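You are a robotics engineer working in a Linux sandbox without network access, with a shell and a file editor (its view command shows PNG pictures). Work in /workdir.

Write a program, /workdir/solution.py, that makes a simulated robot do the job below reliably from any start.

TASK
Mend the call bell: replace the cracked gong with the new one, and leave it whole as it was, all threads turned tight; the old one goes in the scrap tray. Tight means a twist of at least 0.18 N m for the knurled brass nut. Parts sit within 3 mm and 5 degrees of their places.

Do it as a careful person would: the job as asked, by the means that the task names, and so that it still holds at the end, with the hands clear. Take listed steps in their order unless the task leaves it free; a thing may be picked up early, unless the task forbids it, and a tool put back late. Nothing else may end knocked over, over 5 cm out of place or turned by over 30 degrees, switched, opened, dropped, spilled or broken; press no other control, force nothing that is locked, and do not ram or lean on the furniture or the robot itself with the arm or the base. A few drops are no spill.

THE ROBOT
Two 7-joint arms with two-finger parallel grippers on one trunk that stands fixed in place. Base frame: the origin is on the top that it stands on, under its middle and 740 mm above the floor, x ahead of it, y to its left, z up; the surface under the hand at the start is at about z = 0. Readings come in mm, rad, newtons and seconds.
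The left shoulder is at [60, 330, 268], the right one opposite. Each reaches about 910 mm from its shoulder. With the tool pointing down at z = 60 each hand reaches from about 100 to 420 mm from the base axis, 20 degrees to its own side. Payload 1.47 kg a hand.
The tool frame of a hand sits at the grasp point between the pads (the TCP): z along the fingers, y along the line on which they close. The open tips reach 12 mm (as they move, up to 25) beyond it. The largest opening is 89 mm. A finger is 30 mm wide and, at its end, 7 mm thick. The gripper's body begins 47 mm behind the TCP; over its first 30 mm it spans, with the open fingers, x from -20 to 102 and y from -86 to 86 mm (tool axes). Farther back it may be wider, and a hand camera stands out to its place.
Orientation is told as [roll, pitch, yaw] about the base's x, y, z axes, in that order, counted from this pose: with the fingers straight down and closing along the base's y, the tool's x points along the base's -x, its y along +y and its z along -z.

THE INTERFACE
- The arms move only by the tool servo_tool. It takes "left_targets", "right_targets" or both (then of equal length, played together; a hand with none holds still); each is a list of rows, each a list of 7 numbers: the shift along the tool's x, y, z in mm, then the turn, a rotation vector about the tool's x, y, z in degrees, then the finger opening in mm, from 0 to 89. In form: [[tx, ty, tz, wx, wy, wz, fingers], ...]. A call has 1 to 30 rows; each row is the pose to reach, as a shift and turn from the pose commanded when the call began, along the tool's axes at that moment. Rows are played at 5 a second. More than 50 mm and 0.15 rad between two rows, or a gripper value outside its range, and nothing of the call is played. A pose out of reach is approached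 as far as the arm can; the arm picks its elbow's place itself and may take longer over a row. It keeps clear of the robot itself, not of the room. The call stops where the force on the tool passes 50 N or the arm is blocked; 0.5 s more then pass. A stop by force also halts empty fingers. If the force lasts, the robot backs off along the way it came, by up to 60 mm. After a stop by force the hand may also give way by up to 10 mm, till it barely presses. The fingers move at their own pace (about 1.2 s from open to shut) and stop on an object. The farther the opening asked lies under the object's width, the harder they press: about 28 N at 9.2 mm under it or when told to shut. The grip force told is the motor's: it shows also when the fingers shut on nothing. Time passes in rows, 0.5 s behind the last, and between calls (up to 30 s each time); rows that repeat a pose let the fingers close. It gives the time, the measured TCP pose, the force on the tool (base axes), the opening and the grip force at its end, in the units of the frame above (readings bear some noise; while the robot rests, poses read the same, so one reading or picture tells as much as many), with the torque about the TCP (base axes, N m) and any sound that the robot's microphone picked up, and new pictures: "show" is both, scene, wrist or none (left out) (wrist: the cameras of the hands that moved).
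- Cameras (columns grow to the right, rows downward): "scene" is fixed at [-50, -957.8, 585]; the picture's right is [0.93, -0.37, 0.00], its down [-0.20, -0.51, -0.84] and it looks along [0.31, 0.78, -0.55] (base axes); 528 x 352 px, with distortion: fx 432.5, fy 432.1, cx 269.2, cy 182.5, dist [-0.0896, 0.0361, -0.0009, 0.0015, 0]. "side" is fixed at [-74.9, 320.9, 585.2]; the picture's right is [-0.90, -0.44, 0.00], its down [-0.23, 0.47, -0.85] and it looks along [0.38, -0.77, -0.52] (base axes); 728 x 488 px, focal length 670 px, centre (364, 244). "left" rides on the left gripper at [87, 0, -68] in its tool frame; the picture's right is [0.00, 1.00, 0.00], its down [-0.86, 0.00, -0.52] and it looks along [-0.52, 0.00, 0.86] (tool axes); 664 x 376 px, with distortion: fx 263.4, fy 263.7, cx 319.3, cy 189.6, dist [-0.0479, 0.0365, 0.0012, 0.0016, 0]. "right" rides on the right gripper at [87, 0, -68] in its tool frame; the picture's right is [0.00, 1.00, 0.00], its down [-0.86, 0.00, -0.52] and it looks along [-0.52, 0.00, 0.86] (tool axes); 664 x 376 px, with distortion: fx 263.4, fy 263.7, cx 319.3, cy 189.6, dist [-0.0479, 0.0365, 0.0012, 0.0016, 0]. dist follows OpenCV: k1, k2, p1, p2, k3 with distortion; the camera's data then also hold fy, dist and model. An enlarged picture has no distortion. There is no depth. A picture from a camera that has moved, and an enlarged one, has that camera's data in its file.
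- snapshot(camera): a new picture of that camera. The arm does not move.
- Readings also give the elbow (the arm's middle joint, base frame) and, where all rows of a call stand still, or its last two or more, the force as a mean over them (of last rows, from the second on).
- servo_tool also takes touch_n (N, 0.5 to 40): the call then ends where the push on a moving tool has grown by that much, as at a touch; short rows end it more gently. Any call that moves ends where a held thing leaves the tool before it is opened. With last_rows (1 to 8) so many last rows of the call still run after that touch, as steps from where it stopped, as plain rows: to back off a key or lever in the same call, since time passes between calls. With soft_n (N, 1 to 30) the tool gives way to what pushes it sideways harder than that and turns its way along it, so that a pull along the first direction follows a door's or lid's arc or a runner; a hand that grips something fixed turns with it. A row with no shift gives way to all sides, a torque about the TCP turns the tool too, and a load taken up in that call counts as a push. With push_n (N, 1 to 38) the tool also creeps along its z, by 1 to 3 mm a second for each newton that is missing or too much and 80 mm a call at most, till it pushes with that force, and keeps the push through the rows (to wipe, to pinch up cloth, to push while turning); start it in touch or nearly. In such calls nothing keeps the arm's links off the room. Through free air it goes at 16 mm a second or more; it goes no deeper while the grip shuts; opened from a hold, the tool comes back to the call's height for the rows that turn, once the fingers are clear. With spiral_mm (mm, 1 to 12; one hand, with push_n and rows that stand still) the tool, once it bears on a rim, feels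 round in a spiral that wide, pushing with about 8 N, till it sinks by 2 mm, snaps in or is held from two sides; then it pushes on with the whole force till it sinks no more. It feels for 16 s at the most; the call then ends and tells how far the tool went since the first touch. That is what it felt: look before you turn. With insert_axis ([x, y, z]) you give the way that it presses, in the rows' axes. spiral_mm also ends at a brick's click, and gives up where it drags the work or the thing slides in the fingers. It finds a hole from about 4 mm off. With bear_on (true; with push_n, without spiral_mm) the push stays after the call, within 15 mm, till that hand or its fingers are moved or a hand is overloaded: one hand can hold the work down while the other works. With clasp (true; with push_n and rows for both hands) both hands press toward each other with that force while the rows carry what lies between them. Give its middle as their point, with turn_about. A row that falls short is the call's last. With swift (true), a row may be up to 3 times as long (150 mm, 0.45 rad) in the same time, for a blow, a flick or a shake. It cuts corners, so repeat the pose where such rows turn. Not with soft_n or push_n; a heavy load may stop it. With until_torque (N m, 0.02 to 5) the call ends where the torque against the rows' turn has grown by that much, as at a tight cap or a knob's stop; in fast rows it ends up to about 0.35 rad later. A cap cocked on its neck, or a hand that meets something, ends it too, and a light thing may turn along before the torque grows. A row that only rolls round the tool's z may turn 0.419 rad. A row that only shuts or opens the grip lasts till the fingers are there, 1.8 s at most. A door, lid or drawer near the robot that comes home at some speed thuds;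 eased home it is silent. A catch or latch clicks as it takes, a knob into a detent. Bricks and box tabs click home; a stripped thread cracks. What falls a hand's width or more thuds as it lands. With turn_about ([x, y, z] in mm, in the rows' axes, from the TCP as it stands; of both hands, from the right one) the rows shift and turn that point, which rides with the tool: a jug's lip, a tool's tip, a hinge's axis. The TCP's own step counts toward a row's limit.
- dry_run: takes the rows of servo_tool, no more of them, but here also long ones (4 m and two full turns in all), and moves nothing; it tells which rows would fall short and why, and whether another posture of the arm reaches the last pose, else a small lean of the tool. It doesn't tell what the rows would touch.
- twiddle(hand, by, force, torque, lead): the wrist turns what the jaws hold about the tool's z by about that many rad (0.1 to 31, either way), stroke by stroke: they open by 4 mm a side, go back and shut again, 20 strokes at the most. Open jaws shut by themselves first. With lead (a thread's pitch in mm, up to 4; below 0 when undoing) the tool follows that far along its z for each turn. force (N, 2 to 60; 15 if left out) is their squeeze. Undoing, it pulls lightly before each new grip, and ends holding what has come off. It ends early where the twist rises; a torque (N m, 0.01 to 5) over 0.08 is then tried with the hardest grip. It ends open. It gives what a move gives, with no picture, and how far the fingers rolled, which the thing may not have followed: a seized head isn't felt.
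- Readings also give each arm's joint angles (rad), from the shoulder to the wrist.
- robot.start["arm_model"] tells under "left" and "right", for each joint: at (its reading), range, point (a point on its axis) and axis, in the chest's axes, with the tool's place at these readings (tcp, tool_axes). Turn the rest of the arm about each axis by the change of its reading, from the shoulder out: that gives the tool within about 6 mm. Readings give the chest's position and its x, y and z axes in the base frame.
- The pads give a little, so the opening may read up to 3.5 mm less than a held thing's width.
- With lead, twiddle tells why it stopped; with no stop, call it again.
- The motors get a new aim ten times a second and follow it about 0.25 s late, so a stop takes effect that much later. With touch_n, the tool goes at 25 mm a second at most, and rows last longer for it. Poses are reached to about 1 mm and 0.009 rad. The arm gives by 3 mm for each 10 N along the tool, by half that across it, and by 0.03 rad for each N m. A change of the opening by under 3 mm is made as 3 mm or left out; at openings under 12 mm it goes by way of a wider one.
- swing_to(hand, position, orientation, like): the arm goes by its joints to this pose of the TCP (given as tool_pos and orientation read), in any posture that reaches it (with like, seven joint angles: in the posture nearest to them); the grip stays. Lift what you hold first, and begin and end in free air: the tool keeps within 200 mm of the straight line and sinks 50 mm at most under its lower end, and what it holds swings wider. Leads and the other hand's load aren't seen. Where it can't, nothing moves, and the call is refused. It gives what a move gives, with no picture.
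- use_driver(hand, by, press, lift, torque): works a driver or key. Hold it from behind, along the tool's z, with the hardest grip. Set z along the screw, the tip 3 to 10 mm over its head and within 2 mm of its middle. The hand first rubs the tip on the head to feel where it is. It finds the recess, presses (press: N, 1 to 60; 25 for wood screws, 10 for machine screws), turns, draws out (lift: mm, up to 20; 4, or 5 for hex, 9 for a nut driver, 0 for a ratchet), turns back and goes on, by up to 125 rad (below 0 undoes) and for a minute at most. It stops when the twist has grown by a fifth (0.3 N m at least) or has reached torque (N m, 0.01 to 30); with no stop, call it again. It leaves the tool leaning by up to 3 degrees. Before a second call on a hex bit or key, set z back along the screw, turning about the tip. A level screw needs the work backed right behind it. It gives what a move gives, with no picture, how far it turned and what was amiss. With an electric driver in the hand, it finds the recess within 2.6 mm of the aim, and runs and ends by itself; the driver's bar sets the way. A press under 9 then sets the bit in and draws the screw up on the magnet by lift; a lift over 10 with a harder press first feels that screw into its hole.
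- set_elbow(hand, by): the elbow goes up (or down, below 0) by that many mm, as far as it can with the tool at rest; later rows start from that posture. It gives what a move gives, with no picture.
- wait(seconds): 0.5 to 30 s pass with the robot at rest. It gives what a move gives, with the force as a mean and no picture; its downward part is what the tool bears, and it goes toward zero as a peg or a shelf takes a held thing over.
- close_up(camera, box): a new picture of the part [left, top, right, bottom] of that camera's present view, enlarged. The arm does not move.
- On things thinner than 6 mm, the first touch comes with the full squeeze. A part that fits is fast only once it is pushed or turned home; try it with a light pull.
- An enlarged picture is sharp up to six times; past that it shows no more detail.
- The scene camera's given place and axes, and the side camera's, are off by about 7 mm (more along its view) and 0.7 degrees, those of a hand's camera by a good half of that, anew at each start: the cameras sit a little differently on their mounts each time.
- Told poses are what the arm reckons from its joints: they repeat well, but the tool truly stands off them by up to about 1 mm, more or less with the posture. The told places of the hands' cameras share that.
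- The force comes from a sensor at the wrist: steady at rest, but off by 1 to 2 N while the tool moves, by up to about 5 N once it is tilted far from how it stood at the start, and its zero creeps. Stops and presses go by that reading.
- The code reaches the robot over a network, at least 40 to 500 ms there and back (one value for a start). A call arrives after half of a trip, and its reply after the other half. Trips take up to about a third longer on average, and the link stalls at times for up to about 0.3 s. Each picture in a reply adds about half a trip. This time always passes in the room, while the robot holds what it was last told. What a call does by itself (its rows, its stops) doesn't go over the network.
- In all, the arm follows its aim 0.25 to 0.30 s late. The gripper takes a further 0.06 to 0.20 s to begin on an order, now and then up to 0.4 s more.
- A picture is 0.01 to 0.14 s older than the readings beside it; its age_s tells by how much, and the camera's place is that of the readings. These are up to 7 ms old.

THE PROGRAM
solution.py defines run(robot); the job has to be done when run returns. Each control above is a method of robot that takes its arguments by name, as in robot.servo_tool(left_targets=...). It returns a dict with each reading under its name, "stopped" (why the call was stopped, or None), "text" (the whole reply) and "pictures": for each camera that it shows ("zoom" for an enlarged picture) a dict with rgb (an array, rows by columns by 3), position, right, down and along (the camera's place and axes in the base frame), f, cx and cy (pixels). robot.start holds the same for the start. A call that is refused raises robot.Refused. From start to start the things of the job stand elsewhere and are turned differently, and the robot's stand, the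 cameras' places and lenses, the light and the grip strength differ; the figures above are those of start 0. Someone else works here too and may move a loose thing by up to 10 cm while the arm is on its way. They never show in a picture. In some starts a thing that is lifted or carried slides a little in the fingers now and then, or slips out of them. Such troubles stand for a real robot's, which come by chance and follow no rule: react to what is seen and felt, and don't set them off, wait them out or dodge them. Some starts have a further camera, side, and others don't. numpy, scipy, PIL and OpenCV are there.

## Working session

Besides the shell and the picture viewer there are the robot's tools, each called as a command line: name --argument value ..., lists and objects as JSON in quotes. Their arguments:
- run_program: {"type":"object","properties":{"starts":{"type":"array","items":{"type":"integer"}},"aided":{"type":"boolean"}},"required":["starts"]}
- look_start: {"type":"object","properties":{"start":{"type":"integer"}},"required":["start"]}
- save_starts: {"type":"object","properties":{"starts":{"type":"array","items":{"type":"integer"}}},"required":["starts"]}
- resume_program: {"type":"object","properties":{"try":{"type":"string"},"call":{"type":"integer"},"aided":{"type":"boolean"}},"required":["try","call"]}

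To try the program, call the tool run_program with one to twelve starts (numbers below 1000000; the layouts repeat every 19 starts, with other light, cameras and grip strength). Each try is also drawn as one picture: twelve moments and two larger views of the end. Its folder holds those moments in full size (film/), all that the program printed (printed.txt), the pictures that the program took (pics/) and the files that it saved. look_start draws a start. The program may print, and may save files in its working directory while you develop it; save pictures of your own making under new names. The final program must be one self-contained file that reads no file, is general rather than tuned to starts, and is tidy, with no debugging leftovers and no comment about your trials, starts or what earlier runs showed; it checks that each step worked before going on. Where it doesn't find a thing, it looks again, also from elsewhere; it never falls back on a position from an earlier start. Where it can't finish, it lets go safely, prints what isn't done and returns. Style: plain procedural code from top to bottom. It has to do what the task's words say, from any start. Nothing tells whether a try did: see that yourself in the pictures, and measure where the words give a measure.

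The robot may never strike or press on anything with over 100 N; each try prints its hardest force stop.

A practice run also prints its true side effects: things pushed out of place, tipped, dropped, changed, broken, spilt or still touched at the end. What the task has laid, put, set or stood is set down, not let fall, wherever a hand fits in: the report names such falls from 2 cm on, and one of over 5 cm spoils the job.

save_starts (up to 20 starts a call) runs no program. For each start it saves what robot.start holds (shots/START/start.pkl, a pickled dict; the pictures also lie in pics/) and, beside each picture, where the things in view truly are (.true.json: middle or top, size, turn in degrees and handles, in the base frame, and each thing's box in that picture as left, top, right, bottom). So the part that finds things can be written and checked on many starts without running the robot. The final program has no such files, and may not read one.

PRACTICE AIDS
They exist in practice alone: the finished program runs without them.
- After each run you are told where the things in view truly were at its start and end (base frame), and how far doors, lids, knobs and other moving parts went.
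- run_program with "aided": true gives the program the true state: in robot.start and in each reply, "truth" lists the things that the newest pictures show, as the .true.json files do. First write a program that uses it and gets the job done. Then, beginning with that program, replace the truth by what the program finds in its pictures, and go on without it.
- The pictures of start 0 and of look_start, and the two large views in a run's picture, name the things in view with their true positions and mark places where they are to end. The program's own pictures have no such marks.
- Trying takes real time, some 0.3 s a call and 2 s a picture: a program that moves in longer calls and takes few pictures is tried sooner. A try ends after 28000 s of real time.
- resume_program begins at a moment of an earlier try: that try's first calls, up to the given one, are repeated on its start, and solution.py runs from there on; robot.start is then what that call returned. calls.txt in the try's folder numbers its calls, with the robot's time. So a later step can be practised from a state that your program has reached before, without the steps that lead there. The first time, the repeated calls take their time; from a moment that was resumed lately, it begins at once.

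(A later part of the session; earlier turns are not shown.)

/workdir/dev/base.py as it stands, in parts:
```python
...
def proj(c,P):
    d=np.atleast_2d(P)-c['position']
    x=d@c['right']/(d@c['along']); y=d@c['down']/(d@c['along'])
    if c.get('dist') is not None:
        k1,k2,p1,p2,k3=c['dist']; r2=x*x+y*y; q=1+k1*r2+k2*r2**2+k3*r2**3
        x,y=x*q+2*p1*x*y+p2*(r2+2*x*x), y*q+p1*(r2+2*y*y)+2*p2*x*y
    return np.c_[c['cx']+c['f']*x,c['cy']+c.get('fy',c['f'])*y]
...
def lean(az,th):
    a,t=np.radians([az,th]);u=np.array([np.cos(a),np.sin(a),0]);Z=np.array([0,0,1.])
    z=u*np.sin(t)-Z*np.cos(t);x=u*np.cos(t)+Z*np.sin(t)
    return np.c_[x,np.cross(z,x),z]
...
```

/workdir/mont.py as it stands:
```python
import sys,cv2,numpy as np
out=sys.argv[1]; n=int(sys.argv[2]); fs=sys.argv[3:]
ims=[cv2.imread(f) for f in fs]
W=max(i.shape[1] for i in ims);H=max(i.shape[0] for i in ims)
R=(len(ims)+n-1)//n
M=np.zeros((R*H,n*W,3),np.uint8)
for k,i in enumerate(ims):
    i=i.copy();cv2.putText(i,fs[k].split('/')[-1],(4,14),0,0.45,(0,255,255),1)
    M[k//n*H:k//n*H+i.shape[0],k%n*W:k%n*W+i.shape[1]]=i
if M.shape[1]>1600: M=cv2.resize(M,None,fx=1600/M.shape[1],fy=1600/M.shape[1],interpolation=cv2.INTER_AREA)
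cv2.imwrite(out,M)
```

run_program --starts '[14,29,20,16]' --aided true

```text
start 14: the program ran to its end; ended at 86 s after 40 calls; force stops 0; side effects: none; picture: runs/023_start14/film.png
truly, at the start (base frame, mm): gong middle [250.0, 252.0, 13.0], turned 164.0 degrees; red collar middle [220.0, 120.0, 51.0], turned -90.0 degrees; knurled brass nut middle [220.0, 120.0, 61.0], turned -90.0 degrees; cream plunger cap middle [220.0, 120.0, 77.0], turned -90.0 degrees; cracked gong middle [220.0, 120.0, 34.0], turned -90.0 degrees; scrap top [162.0, -45.0, 4.0], turned -121.0 degrees; call bell leaflet middle [487.0, 113.0, 133.0], turned -86.0 degrees; brown cover frame middle [250.0, 495.0, 5.0], turned -3.0 degrees; green fuse carrier middle [340.0, 650.0, 11.0], turned -91.0 degrees; black bell base middle [220.0, 120.0, 40.0], turned -90.0 degrees; brown fan knob middle [145.0, 625.0, 7.0], turned -92.0 degrees; scrap tray middle [162.0, -45.0, 15.0], turned -121.0 degrees; switch board leaflet middle [519.0, 850.0, 133.0], turned -90.0 degrees
truly, at the end (base frame, mm): gong middle [250.0, 252.0, 13.0], turned 164.0 degrees; red collar middle [220.0, 120.0, 51.0], turned -90.0 degrees; knurled brass nut middle [220.0, 120.0, 61.0], turned -90.0 degrees; cream plunger cap middle [220.0, 120.0, 77.0], turned -90.0 degrees; cracked gong middle [220.0, 120.0, 34.0], turned -90.0 degrees; scrap top [163.0, -50.0, 4.0], turned -122.0 degrees; black bell base middle [220.0, 120.0, 40.0], turned -90.0 degrees; call bell leaflet middle [487.0, 113.0, 133.0], turned -86.0 degrees; scrap tray middle [163.0, -50.0, 15.0], turned -122.0 degrees; brown cover frame middle [250.0, 495.0, 5.0], turned -3.0 degrees

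start 29: the program ran to its end; ended at 86 s after 40 calls; force stops 0; side effects: none; picture: runs/023_start29/film.png
truly, at the start (base frame, mm): gong middle [418.0, 258.0, 13.0], turned 40.0 degrees; red collar middle [311.0, 141.0, 51.0], turned -135.0 degrees; knurled brass nut middle [311.0, 141.0, 61.0], turned -135.0 degrees; cream plunger cap middle [311.0, 141.0, 77.0], turned -135.0 degrees; cracked gong middle [311.0, 141.0, 34.0], turned -135.0 degrees; scrap top [170.0, 8.0, 4.0], turned -119.0 degrees; call bell leaflet middle [533.0, -20.0, 133.0], turned -135.0 degrees; brown cover frame middle [598.0, 385.0, 5.0], turned -48.0 degrees; black bell base middle [311.0, 141.0, 40.0], turned -135.0 degrees; brown fan knob middle [615.0, 552.0, 7.0], turned -137.0 degrees; scrap tray middle [170.0, 8.0, 15.0], turned -119.0 degrees; red lens middle [697.0, 470.0, 6.0], turned -135.0 degrees
truly, at the end (base frame, mm): gong middle [418.0, 258.0, 13.0], turned 40.0 degrees; red collar middle [311.0, 141.0, 51.0], turned -135.0 degrees; knurled brass nut middle [311.0, 141.0, 61.0], turned -135.0 degrees; cream plunger cap middle [311.0, 141.0, 77.0], turned -135.0 degrees; cracked gong middle [311.0, 141.0, 34.0], turned -135.0 degrees; scrap top [170.0, 8.0, 4.0], turned -119.0 degrees; black bell base middle [311.0, 141.0, 40.0], turned -135.0 degrees; scrap tray middle [170.0, 8.0, 15.0], turned -119.0 degrees; call bell leaflet middle [533.0, -20.0, 133.0], turned -135.0 degrees; brown cover frame middle [598.0, 385.0, 5.0], turned -48.0 degrees

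start 20: the program ran to its end; ended at 66 s after 38 calls; force stops 0; side effects: none; picture: runs/023_start20/film.png
truly, at the start (base frame, mm): gong middle [264.0, -218.0, 13.0], turned -156.0 degrees; red collar middle [270.0, -430.0, 51.0], turned -90.0 degrees; knurled brass nut middle [270.0, -430.0, 61.0], turned -90.0 degrees; cream plunger cap middle [270.0, -430.0, 77.0], turned -90.0 degrees; cracked gong middle [270.0, -430.0, 34.0], turned -90.0 degrees; scrap top [298.0, -643.0, 4.0], turned -105.0 degrees; brown cover frame middle [300.0, -55.0, 5.0], turned -3.0 degrees; green fuse carrier middle [390.0, 100.0, 11.0], turned -91.0 degrees; red lens middle [310.0, 75.0, 6.0], turned -90.0 degrees; brown fan knob middle [195.0, 75.0, 7.0], turned -92.0 degrees; scrap tray middle [298.0, -643.0, 15.0], turned -105.0 degrees
truly, at the end (base frame, mm): gong middle [264.0, -218.0, 13.0], turned -156.0 degrees; red collar middle [270.0, -430.0, 51.0], turned -90.0 degrees; knurled brass nut middle [270.0, -430.0, 61.0], turned -90.0 degrees; cream plunger cap middle [270.0, -430.0, 77.0], turned -90.0 degrees; cracked gong middle [270.0, -430.0, 34.0], turned -90.0 degrees; scrap top [298.0, -643.0, 4.0], turned -105.0 degrees; black bell base middle [270.0, -430.0, 40.0], turned -90.0 degrees; scrap tray middle [298.0, -643.0, 15.0], turned -105.0 degrees; call bell leaflet middle [559.0, -522.0, 133.0], turned -90.0 degrees; brown fan knob middle [195.0, 75.0, 7.0], turned -92.0 degrees; red lens middle [310.0, 75.0, 6.0], turned -90.0 degrees; green fuse carrier middle [390.0, 100.0, 11.0], turned -91.0 degrees; brown cover frame middle [300.0, -55.0, 5.0], turned -3.0 degrees; switch board leaflet middle [569.0, 300.0,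 133.0], turned -90.0 degrees

start 16: the program ran to its end; ended at 66 s after 39 calls; force stops 0; side effects: none; picture: runs/023_start16/film.png
truly, at the start (base frame, mm): gong middle [238.0, 0.0, 13.0], turned -145.0 degrees; red collar middle [270.0, -230.0, 51.0], turned -90.0 degrees; knurled brass nut middle [270.0, -230.0, 61.0], turned -90.0 degrees; cream plunger cap middle [270.0, -230.0, 77.0], turned -90.0 degrees; cracked gong middle [270.0, -230.0, 34.0], turned -90.0 degrees; scrap top [319.0, -404.0, 4.0], turned -97.0 degrees; call bell leaflet middle [538.0, -282.0, 133.0], turned -92.0 degrees; black bell base middle [270.0, -230.0, 40.0], turned -90.0 degrees; brown cover frame middle [300.0, 145.0, 5.0], turned -3.0 degrees; scrap tray middle [319.0, -404.0, 15.0], turned -97.0 degrees; green fuse carrier middle [390.0, 300.0, 11.0], turned -91.0 degrees; red lens middle [310.0, 275.0, 6.0], turned -90.0 degrees
truly, at the end (base frame, mm): gong middle [238.0, 0.0, 13.0], turned -145.0 degrees; red collar middle [270.0, -230.0, 51.0], turned -90.0 degrees; knurled brass nut middle [270.0, -230.0, 61.0], turned -90.0 degrees; cream plunger cap middle [270.0, -230.0, 77.0], turned -90.0 degrees; cracked gong middle [270.0, -230.0, 34.0], turned -90.0 degrees; scrap top [319.0, -404.0, 4.0], turned -97.0 degrees; black bell base middle [270.0, -230.0, 40.0], turned -90.0 degrees; scrap tray middle [319.0, -404.0, 15.0], turned -97.0 degrees; call bell leaflet middle [538.0, -282.0, 133.0], turned -92.0 degrees; brown cover frame middle [300.0, 145.0, 5.0], turned -3.0 degrees; brown fan knob middle [195.0, 275.0, 7.0], turned -92.0 degrees; red lens middle [310.0, 275.0, 6.0], turned -90.0 degrees
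```

```bash
cd /workdir; for s in 14 29 20 16; do echo "== $s"; grep -v -E 'snapshot|close_up' runs/023_start$s/log.txt | sed -n '/PLAN/,$p' | sed 's/(1 is at the shoulder)//; s/hand would fall short//; s/ F .*|/ |/' | cut -c1-200; done
```

```text
== 14
PLAN [ 0.84 -0.09 -0.    2.81  2.12  0.91 -2.76]
   #24 swing r t57 [331.4, -24.2, 248.3, 48.5, 36.6] | 
     Q [0.836, -0.599, 0.01, 2.798, 0.021, 0.304, -0.017] [-22.0, -420.0, 540.1]
   #25 swing r t62 [331.2, -23.5, 249.6, 77.6, 61.2] | 
     Q [0.827, -0.604, 0.017, 2.803, 2.114, 0.305, -2.737] [-23.9, -420.0, 539.0]
   #26 swing r t63 [227.1, 47.4, 121.0, 95.3, 67.0] | 
     Q [0.867, -0.087, -0.026, 2.813, 2.122, 0.913, -2.759] [78.0, -309.9, 564.0]
   #27 servo r t65 [226.4, 47.9, 67.3, 95.3, 67.0] | 
     Q [0.845, 0.154, -0.033, 2.768, 2.201, 1.035, -2.944] [125.0, -259.1, 550.1]
   #30 servo r t68 [223.1, 93.0, 47.3, 95.4, 66.5] | 
     Q [0.902, 0.295, 0.026, 2.635, 2.327, 1.005, -2.981] [142.9, -223.0, 532.8]
   #31 servo r t69 [222.5, 93.6, 46.7, 95.6, 66.0] | stopped in row 3 (right hand): touch
     Q [0.906, 0.293, 0.028, 2.632, 2.325, 0.991, -2.972] [142.0, -222.9, 533.0]
   #32 servo l t72 [220.3, 119.9, 114.8, 95.5, 0.3] | 
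   #33 dry_run  every row is in reach
   #34 dry_run  every row is in reach
   #36 servo l t75 [213.0, 190.1, 199.9, 95.5, -0.6] | 
   #37 servo r t77 [227.0, 46.6, 120.2, 95.6, 67.7] | 
     Q [0.836, -0.075, -0.009, 2.813, 2.115, 0.937, -2.766] [80.9, -308.0, 564.1]
   #38 swing r t79 [331.3, -24.4, 248.6, 77.8, 61.3] | 
     Q [0.824, -0.604, 0.016, 2.806, 2.112, 0.314, -2.742] [-24.1, -419.8, 539.0]
   #39 swing r t83 [331.7, -24.5, 248.2, 48.6, 36.8] | 
     Q [0.831, -0.6, 0.017, 2.8, 0.03, 0.3, -0.024] [-22.9, -419.8, 538.9]
   #40 swing r t86 [239.1, -176.9, 339.8, 40.3, 0.2] | 
     Q [0.391, -0.859, 0.185, 2.388, 0.14, 1.6, -0.187] [-118.1, -393.0, 499.0]
== 29
PLAN [ 0.77  0.06 -0.    2.63  2.18  0.87 -2.74]
   #24 swing r t56 [353.3, -44.2, 247.6, 44.3, 36.9] | 
     Q [0.757, -0.597, 0.017, 2.801, 0.028, 0.293, -0.019] [-29.0, -413.0, 540.0]
   #25 swing r t61 [352.5, -44.3, 248.2, 70.7, 62.9] | 
     Q [0.696, -0.606, 0.072, 2.812, 2.157, 0.34, -2.697] [-36.9, -406.0, 539.0]
   #26 swing r t62 [306.9, 68.5, 121.4, 87.0, 67.1] | 
     Q [0.707, 0.061, 0.061, 2.634, 2.182, 0.871, -2.751] [111.0, -282.0, 556.9]
   #27 servo r t64 [307.2, 68.1, 66.4, 87.0, 67.1] | 
     Q [0.771, 0.262, -0.028, 2.597, 2.253, 0.984, -2.901] [151.9, -243.0, 538.1]
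   #30 servo r t67 [309.1, 114.0, 46.2, 87.1, 66.9] | 
     Q [0.82, 0.398, 0.016, 2.457, 2.347, 0.949, -2.918] [170.0, -211.1, 518.1]
   #31 servo r t69 [310.1, 113.8, 35.7, 86.9, 67.1] | stopped in row 8 (right hand): touch
     Q [0.819, 0.435, 0.012, 2.447, 2.361, 0.974, -2.951] [176.0, -205.0, 511.9]
   #32 servo l t72 [311.0, 141.0, 115.1, 87.0, 0.1] | 
   #33 dry_run  every row is in reach
   #34 dry_run  every row is in reach
   #36 servo l t75 [314.3, 211.5, 200.1, 86.9, -0.3] | 
   #37 servo r t77 [306.8, 68.3, 122.4, 86.5, 67.1] | 
     Q [0.775, 0.054, -0.002, 2.637, 2.196, 0.866, -2.751] [108.9, -282.1, 558.0]
   #38 swing r t79 [352.7, -44.7, 248.5, 70.8, 62.8] | 
     Q [0.714, -0.606, 0.054, 2.81, 2.162, 0.33, -2.712] [-34.9, -409.1, 538.9]
   #39 swing r t83 [352.7, -44.0, 248.3, 44.4, 36.9] | 
     Q [0.754, -0.599, 0.026, 2.801, 0.033, 0.295, -0.024] [-30.0, -412.0, 540.1]
   #40 swing r t86 [259.0, -204.9, 339.1, 32.2, 0.3] | 
     Q [0.201, -0.871, 0.213, 2.391, 0.161, 1.602, -0.218] [-128.9, -357.0, 496.0]
== 20
PLAN [ 1.17  0.69 -0.    1.68  2.08  0.61 -2.42]
   #22 swing l t40 [220.9, -45.5, 248.3, -66.7, 36.6] | 
     Q [1.154, -0.6, 0.016, 2.8, 0.017, 0.304, -0.01] [10.0, 442.0, 538.9]
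   #23 swing l t44 [220.8, -45.8, 248.4, -88.0, 63.1] | 
     Q [1.112, -0.604, 0.052, 2.806, 2.07, 0.323, -2.382] [3.0, 439.1, 539.0]
   #24 swing l t46 [282.5, -358.5, 121.3, -99.5, 67.0] | 
     Q [1.15, 0.686, 0.017, 1.681, 2.08, 0.602, -2.424] [152.0, 123.0, 461.1]
   #25 servo l t48 [281.9, -359.0, 67.2, -99.4, 67.0] | 
     Q [1.143, 0.801, 0.016, 1.644, 2.162, 0.648, -2.534] [161.9, 105.1, 433.9]
   #28 servo l t49 [273.5, -402.3, 45.1, -99.4, 67.0] | 
     Q [1.19, 0.958, 0.019, 1.429, 2.154, 0.586, -2.484] [158.9, 78.9, 394.1]
   #29 servo l t52 [274.8, -402.5, 36.0, -100.0, 67.0] | stopped in row 8 (left hand): touch
     Q [1.185, 0.983, 0.019, 1.412, 2.145, 0.6, -2.485] [162.0, 77.1, 387.0]
   #30 servo r t54 [269.7, -429.5, 114.8, -99.6, -0.1] | 
   #31 dry_run  every row is in reach
   #32 dry_run  every row is in reach
   #34 servo r t56 [258.9, -500.0, 200.4, -99.6, 0.1] | 
   #35 servo l t58 [282.1, -358.2, 121.6, -99.5, 66.9] | 
     Q [1.14, 0.686, 0.031, 1.682, 2.075, 0.597, -2.428] [153.1, 124.1, 462.0]
   #36 swing l t60 [220.9, -45.9, 248.5, -87.9, 63.5] | 
     Q [1.168, -0.602, -0.002, 2.801, 2.101, 0.3, -2.435] [12.0, 443.0, 539.0]
   #37 swing l t63 [221.2, -45.6, 248.6, -67.0, 36.8] | 
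     Q [1.141, -0.602, 0.03, 2.801, 0.051, 0.3, -0.042] [7.9, 441.0, 539.0]
   #38 swing l t66 [227.5, 166.5, 340.5, -44.2, 0.2] | 
     Q [0.454, -0.864, 0.19, 2.388, 0.141, 1.604, -0.188] [-115.0, 404.0, 497.0]
== 16
PLAN [ 0.97  0.21 -0.    2.42  2.21  0.81 -2.7 ]
   #23 swing l t42 [292.0, -6.6, 248.6, -55.3, 36.5] | 
     Q [0.956, -0.6, 0.012, 2.796, 0.005, 0.309, 0.0] [-11.0, 428.9, 539.0]
   #24 swing l t46 [292.5, -6.7, 248.8, -79.5, 63.6] | 
     Q [0.929, -0.602, 0.037, 2.805, 2.192, 0.314, -2.672] [-15.0, 426.9, 539.1]
   #25 swing l t47 [275.2, -158.1, 121.2, -94.6, 66.9] | 
     Q [0.902, 0.218, 0.059, 2.416, 2.199, 0.803, -2.704] [128.9, 238.1, 542.9]
   #26 servo l t49 [276.7, -157.1, 67.1, -94.3, 66.9] | 
     Q [0.942, 0.379, 0.002, 2.388, 2.285, 0.899, -2.843] [152.1, 203.2, 521.1]
   #29 servo l t51 [272.1, -203.4, 45.4, -94.1, 66.9] | 
     Q [0.99, 0.517, 0.031, 2.236, 2.358, 0.86, -2.855] [163.1, 169.9, 497.1]
   #30 servo l t52 [271.8, -202.1, 36.3, -94.3, 67.0] | stopped in row 6 (left hand): touch
     Q [0.988, 0.543, 0.028, 2.231, 2.365, 0.878, -2.875] [166.8, 164.9, 492.0]
   #31 servo r t55 [269.9, -230.4, 115.5, -94.3, 0.0] | 
   #32 dry_run  every row is in reach
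   #33 dry_run  every row is in reach
   #35 servo r t56 [264.0, -299.5, 200.0, -94.3, -0.3] | 
   #36 servo l t59 [274.8, -157.3, 121.3, -94.3, 67.0] | 
     Q [0.942, 0.213, 0.024, 2.421, 2.215, 0.806, -2.709] [125.9, 238.1, 542.9]
   #37 swing l t60 [293.0, -6.5, 248.7, -79.4, 63.8] | 
     Q [0.934, -0.602, 0.026, 2.805, 2.19, 0.318, -2.674] [-14.2, 427.9, 539.2]
   #38 swing l t64 [292.2, -6.3, 248.5, -55.4, 37.0] | 
     Q [0.956, -0.604, 0.014, 2.805, 0.021, 0.293, -0.016] [-12.2, 430.1, 538.9]
   #39 swing l t66 [242.5, 180.8, 339.5, -39.6, 0.1] | 
     Q [0.422, -0.85, 0.154, 2.388, 0.119, 1.595, -0.162] [-113.1, 398.8, 499.9]
```

```bash
cd /workdir
ls runs/023_start14/pics runs/023_start14/film | tr '\n' ' '; grep -E '#(2[6-9]|3[0-7])' runs/023_start14/log.txt | cut -c1-200; python3 - <<'E'
import cv2,glob
fs=[sorted(glob.glob(f'/workdir/runs/023_start{s}/pics/*scene.png'))[-1] for s in (14,29,20,16)]
for i,f in enumerate(fs): cv2.imwrite(f'/workdir/pics/t{i}.png',cv2.resize(cv2.imread(f),None,fx=1.5,fy=1.5,interpolation=cv2.INTER_CUBIC))
E
python3 mont.py pics/m.png 2 pics/t[0-3].png
```

```text
runs/023_start14/film: 00_0s.png 01_5s.png 02_20s.png 03_27s.png 04_33s.png 05_43s.png 06_52s.png 07_63s.png 08_69s.png 09_73s.png 10_86s.png 11_86s.png  runs/023_start14/pics: 000_left.json 000_left.png 000_right.json 000_right.png 000_scene.json 000_scene.png 000_side.json 000_side.png 006_left.json 006_left.png 009_left.json 009_left.png 010_zoom.json 010_zoom.png 014_left.json 014_left.png 015_zoom.json 015_zoom.png 017_left.json 017_left.png 018_zoom.json 018_zoom.png 021_left.json 021_left.png 023_zoom.json 023_zoom.png 026_left.json 026_left.png 027_zoom.json 027_zoom.png 038_right.json 038_right.png 039_zoom.json 039_zoom.png 046_scene.json 046_scene.png    #26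 swing r t63 [227.1, 47.4, 121.0, 95.3, 67.0] F [0.2, 0.1, 0.0] Tz 0.03 w 66.0 q [2.8, 2.1, 0.9, -2.8] | 
   #27 servo r t65 [226.4, 47.9, 67.3, 95.3, 67.0] F [-0.2, 0.0, 0.3] Tz -0.02 w 66.0 q [2.8, 2.2, 1.0, -2.9] | 
   #28 snapshot {'camera': 'right'}
   #29 close_up {'camera': 'right', 'box': [225, 89, 414, 278]}
   #30 servo r t68 [223.1, 93.0, 47.3, 95.4, 66.5] F [0.7, -0.5, 4.2] Tz 0.05 w 66.0 q [2.6, 2.3, 1.0, -3.0] | 
   #31 servo r t69 [222.5, 93.6, 46.7, 95.6, 66.0] F [-0.6, -0.5, 3.3] Tz -0.04 w 66.0 q [2.6, 2.3, 1.0, -3.0] | stopped in row 3 (right hand): touch
   #32 servo l t72 [220.3, 119.9, 114.8, 95.5, 0.3] F [-0.1, 0.0, 0.1] Tz 0.0 w 39.6 q [2.8, 0.8, 1.0, 2.0] | 
   #33 dry_run  every row is in reach
   #34 dry_run  every row is in reach
   #35 snapshot {'camera': 'scene'}
   #36 servo l t75 [213.0, 190.1, 199.9, 95.5, -0.6] F [-0.1, -0.3, -0.2] Tz 0.0 w 39.6 q [2.8, 0.5, 1.4, 1.9] | 
   #37 servo r t77 [227.0, 46.6, 120.2, 95.6, 67.7] F [-0.1, 0.3, -0.1] Tz 0.01 w 66.0 q [2.8, 2.1, 0.9, -2.8] | 
```

View /workdir/pics/m.png

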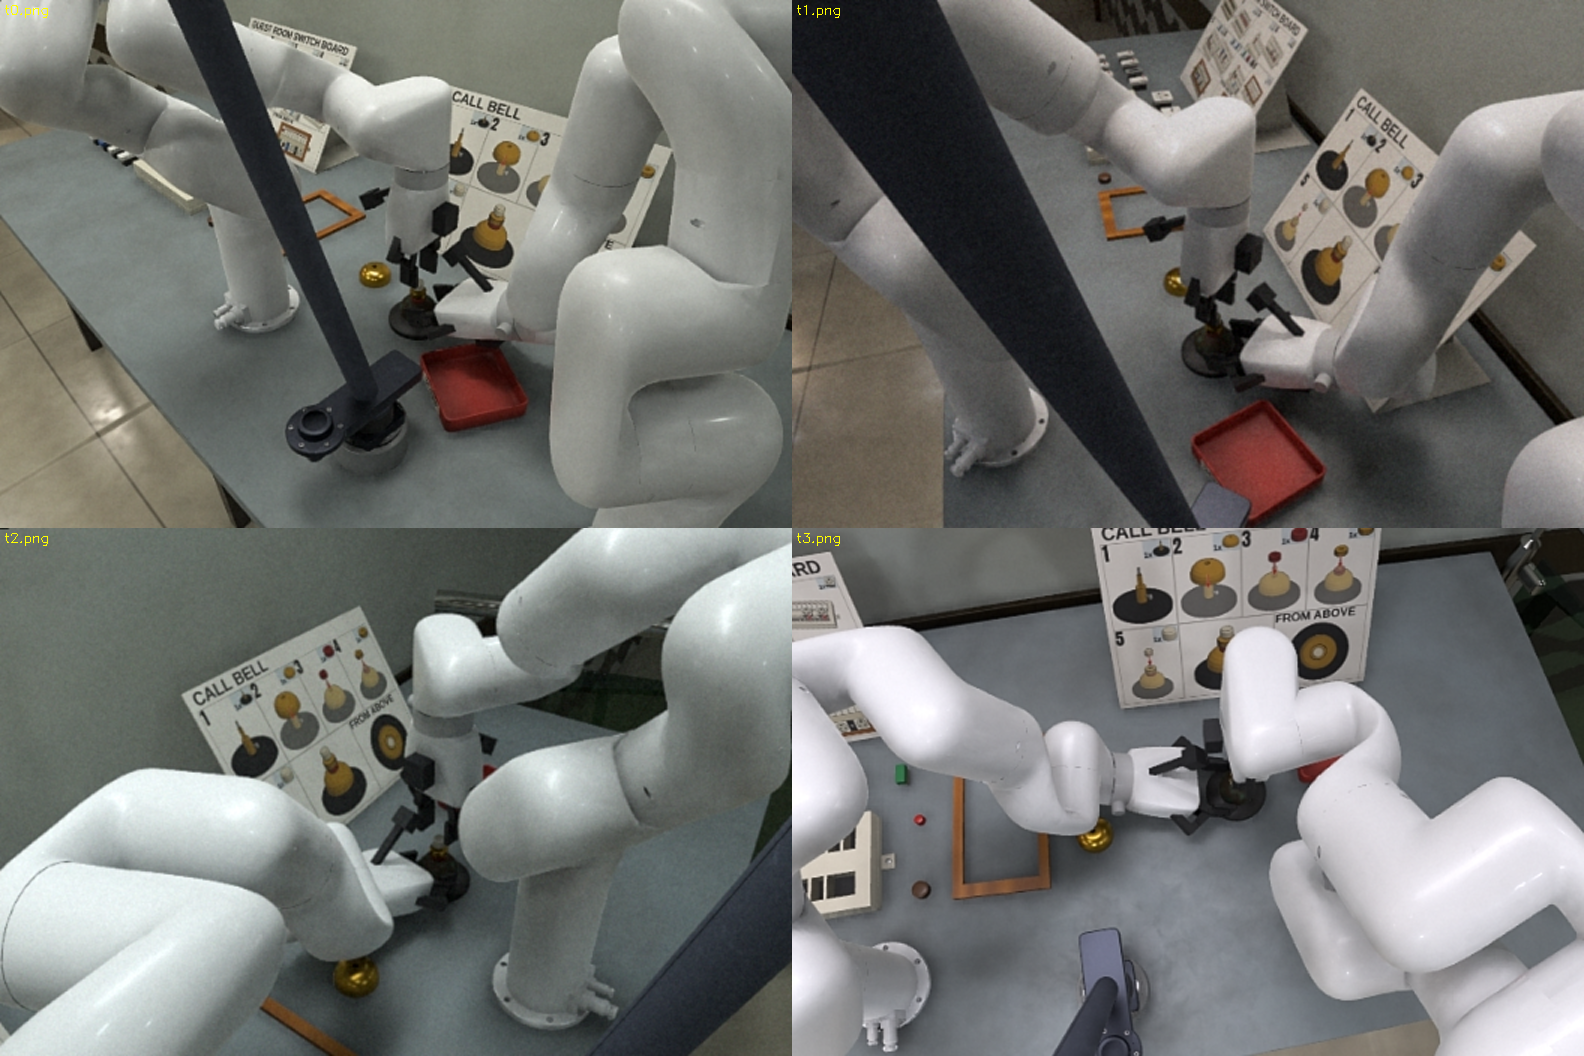

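```bash
cd /workdir && cat > dev/io.py <<'E'
import json,glob,cv2,numpy as np
def load(f):
    c=json.load(open(f[:-4]+'.json'))
    c={k:(np.array(v,float) if isinstance(v,list) else v) for k,v in c.items()}
    c['rgb']=cv2.imread(f)[:,:,::-1].copy()
    return c
E
mv dev/io.py dev/pio.py; cat > dev/t2.py <<'E'
import sys; sys.path.insert(0,'.')
from dev.pio import *
from dev.base import proj,lean
import itertools
boxes=[(-58,-30,-20,20,-135,-90),(72,102,-15,15,-90,-55),(-37,37,-50,50,-150,-90),(-20,20,-50,50,-77,-47),(-15,15,-27,27,-15,25)]
out=[]
for f,p,az,B,sc in (('runs/006_start1/pics/018_zoom.png',[269.7,-430.5,99.1],-85,(270,-430),1.5),('runs/006_start1/pics/020_zoom.png',[269.7,-430.5,99.1],-85,(270,-430),2),
   (sorted(glob.glob('runs/023_start29/pics/*scene.png'))[-1],[311,141,115],87,(311,141),4),(sorted(glob.glob('runs/023_start14/pics/*scene.png'))[-1],[220,120,115],95.5,(220,120),5)):
    c=load(f);im=cv2.resize(c['rgb'][:,:,::-1],None,fx=sc,fy=sc,interpolation=cv2.INTER_CUBIC);R=lean(az,0)
    im=(255*(im/255.)**0.7).astype(np.uint8)
    for b in boxes:
        P=np.array(list(itertools.product(b[:2],b[2:4],b[4:])),float);U=((proj(c,P@R.T+p)+.5)*sc).astype(int)
        for i in range(8):
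            for k in (1,2,4):
                if not i&k: cv2.line(im,tuple(map(int,U[i])),tuple(map(int,U[i|k])),(0,255,255),1)
    U=((proj(c,np.array([*B,84.]))+.5)*sc).astype(int)[0];cv2.circle(im,tuple(map(int,U)),3,(255,0,255),-1)
    x=int(np.clip(U[0]-250,0,im.shape[1]-500));y=int(np.clip(U[1]-480,0,im.shape[0]-560))
    out.append(im[y:y+560,x:x+500])
cv2.imwrite('pics/m.png',np.vstack([np.hstack(out[:2]),np.hstack(out[2:])]))
E
python3 dev/t2.py
```

```text
(no output)
```

View /workdir/pics/m.png

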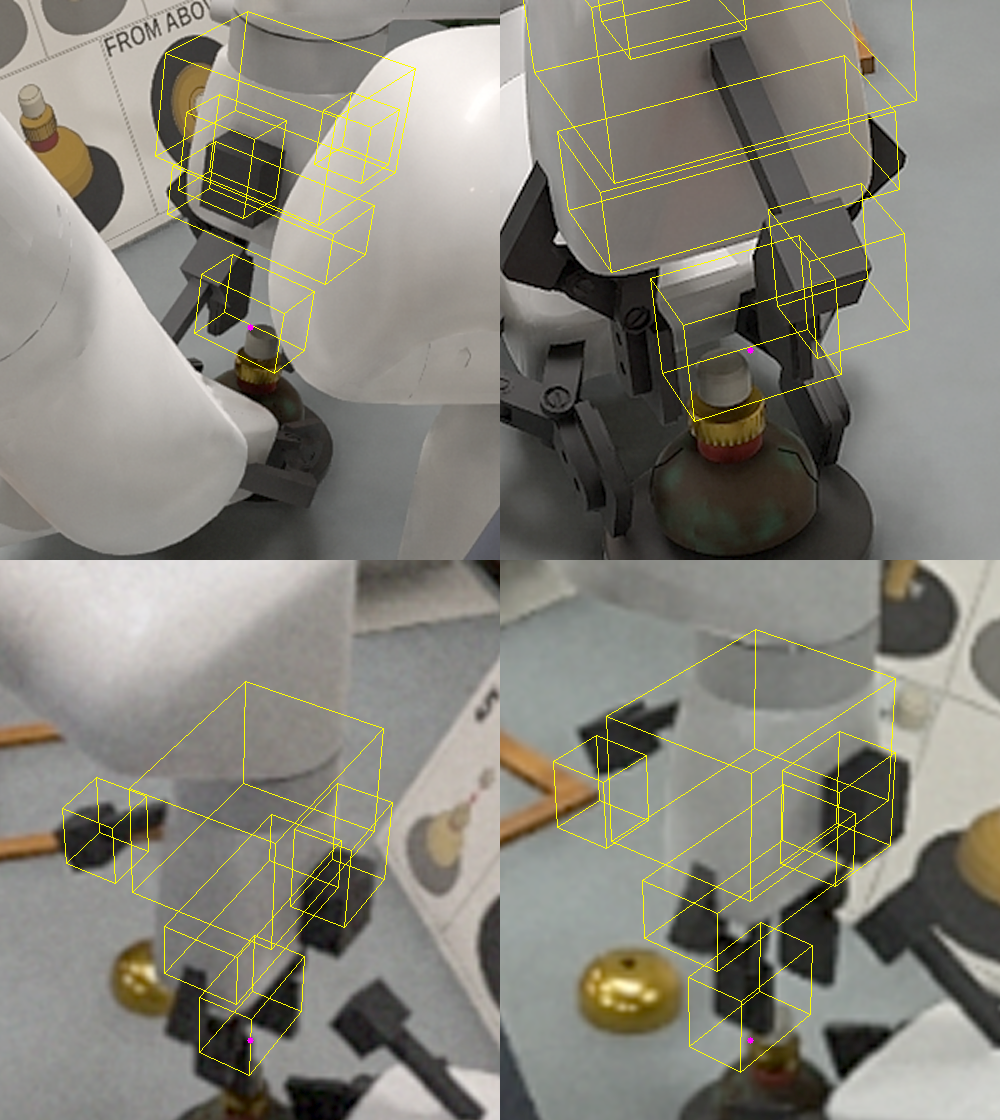

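```bash
cd /workdir
fs=""; for d in runs/022_start{8,10,18,9,11} runs/023_start{14,29,20,16}; do fs="$fs $(ls $d/pics/*{left,right}.png | grep -v 000_ | sort | head -1)"; done; python3 mont.py pics/m.png 3 $fs; python3 mont.py pics/m2.png 3 $(ls runs/023_start29/pics/*zoom.png) $(ls runs/023_start16/pics/*zoom.png | sed -n '1p;4p;6p')
```

```text
(no output)
```

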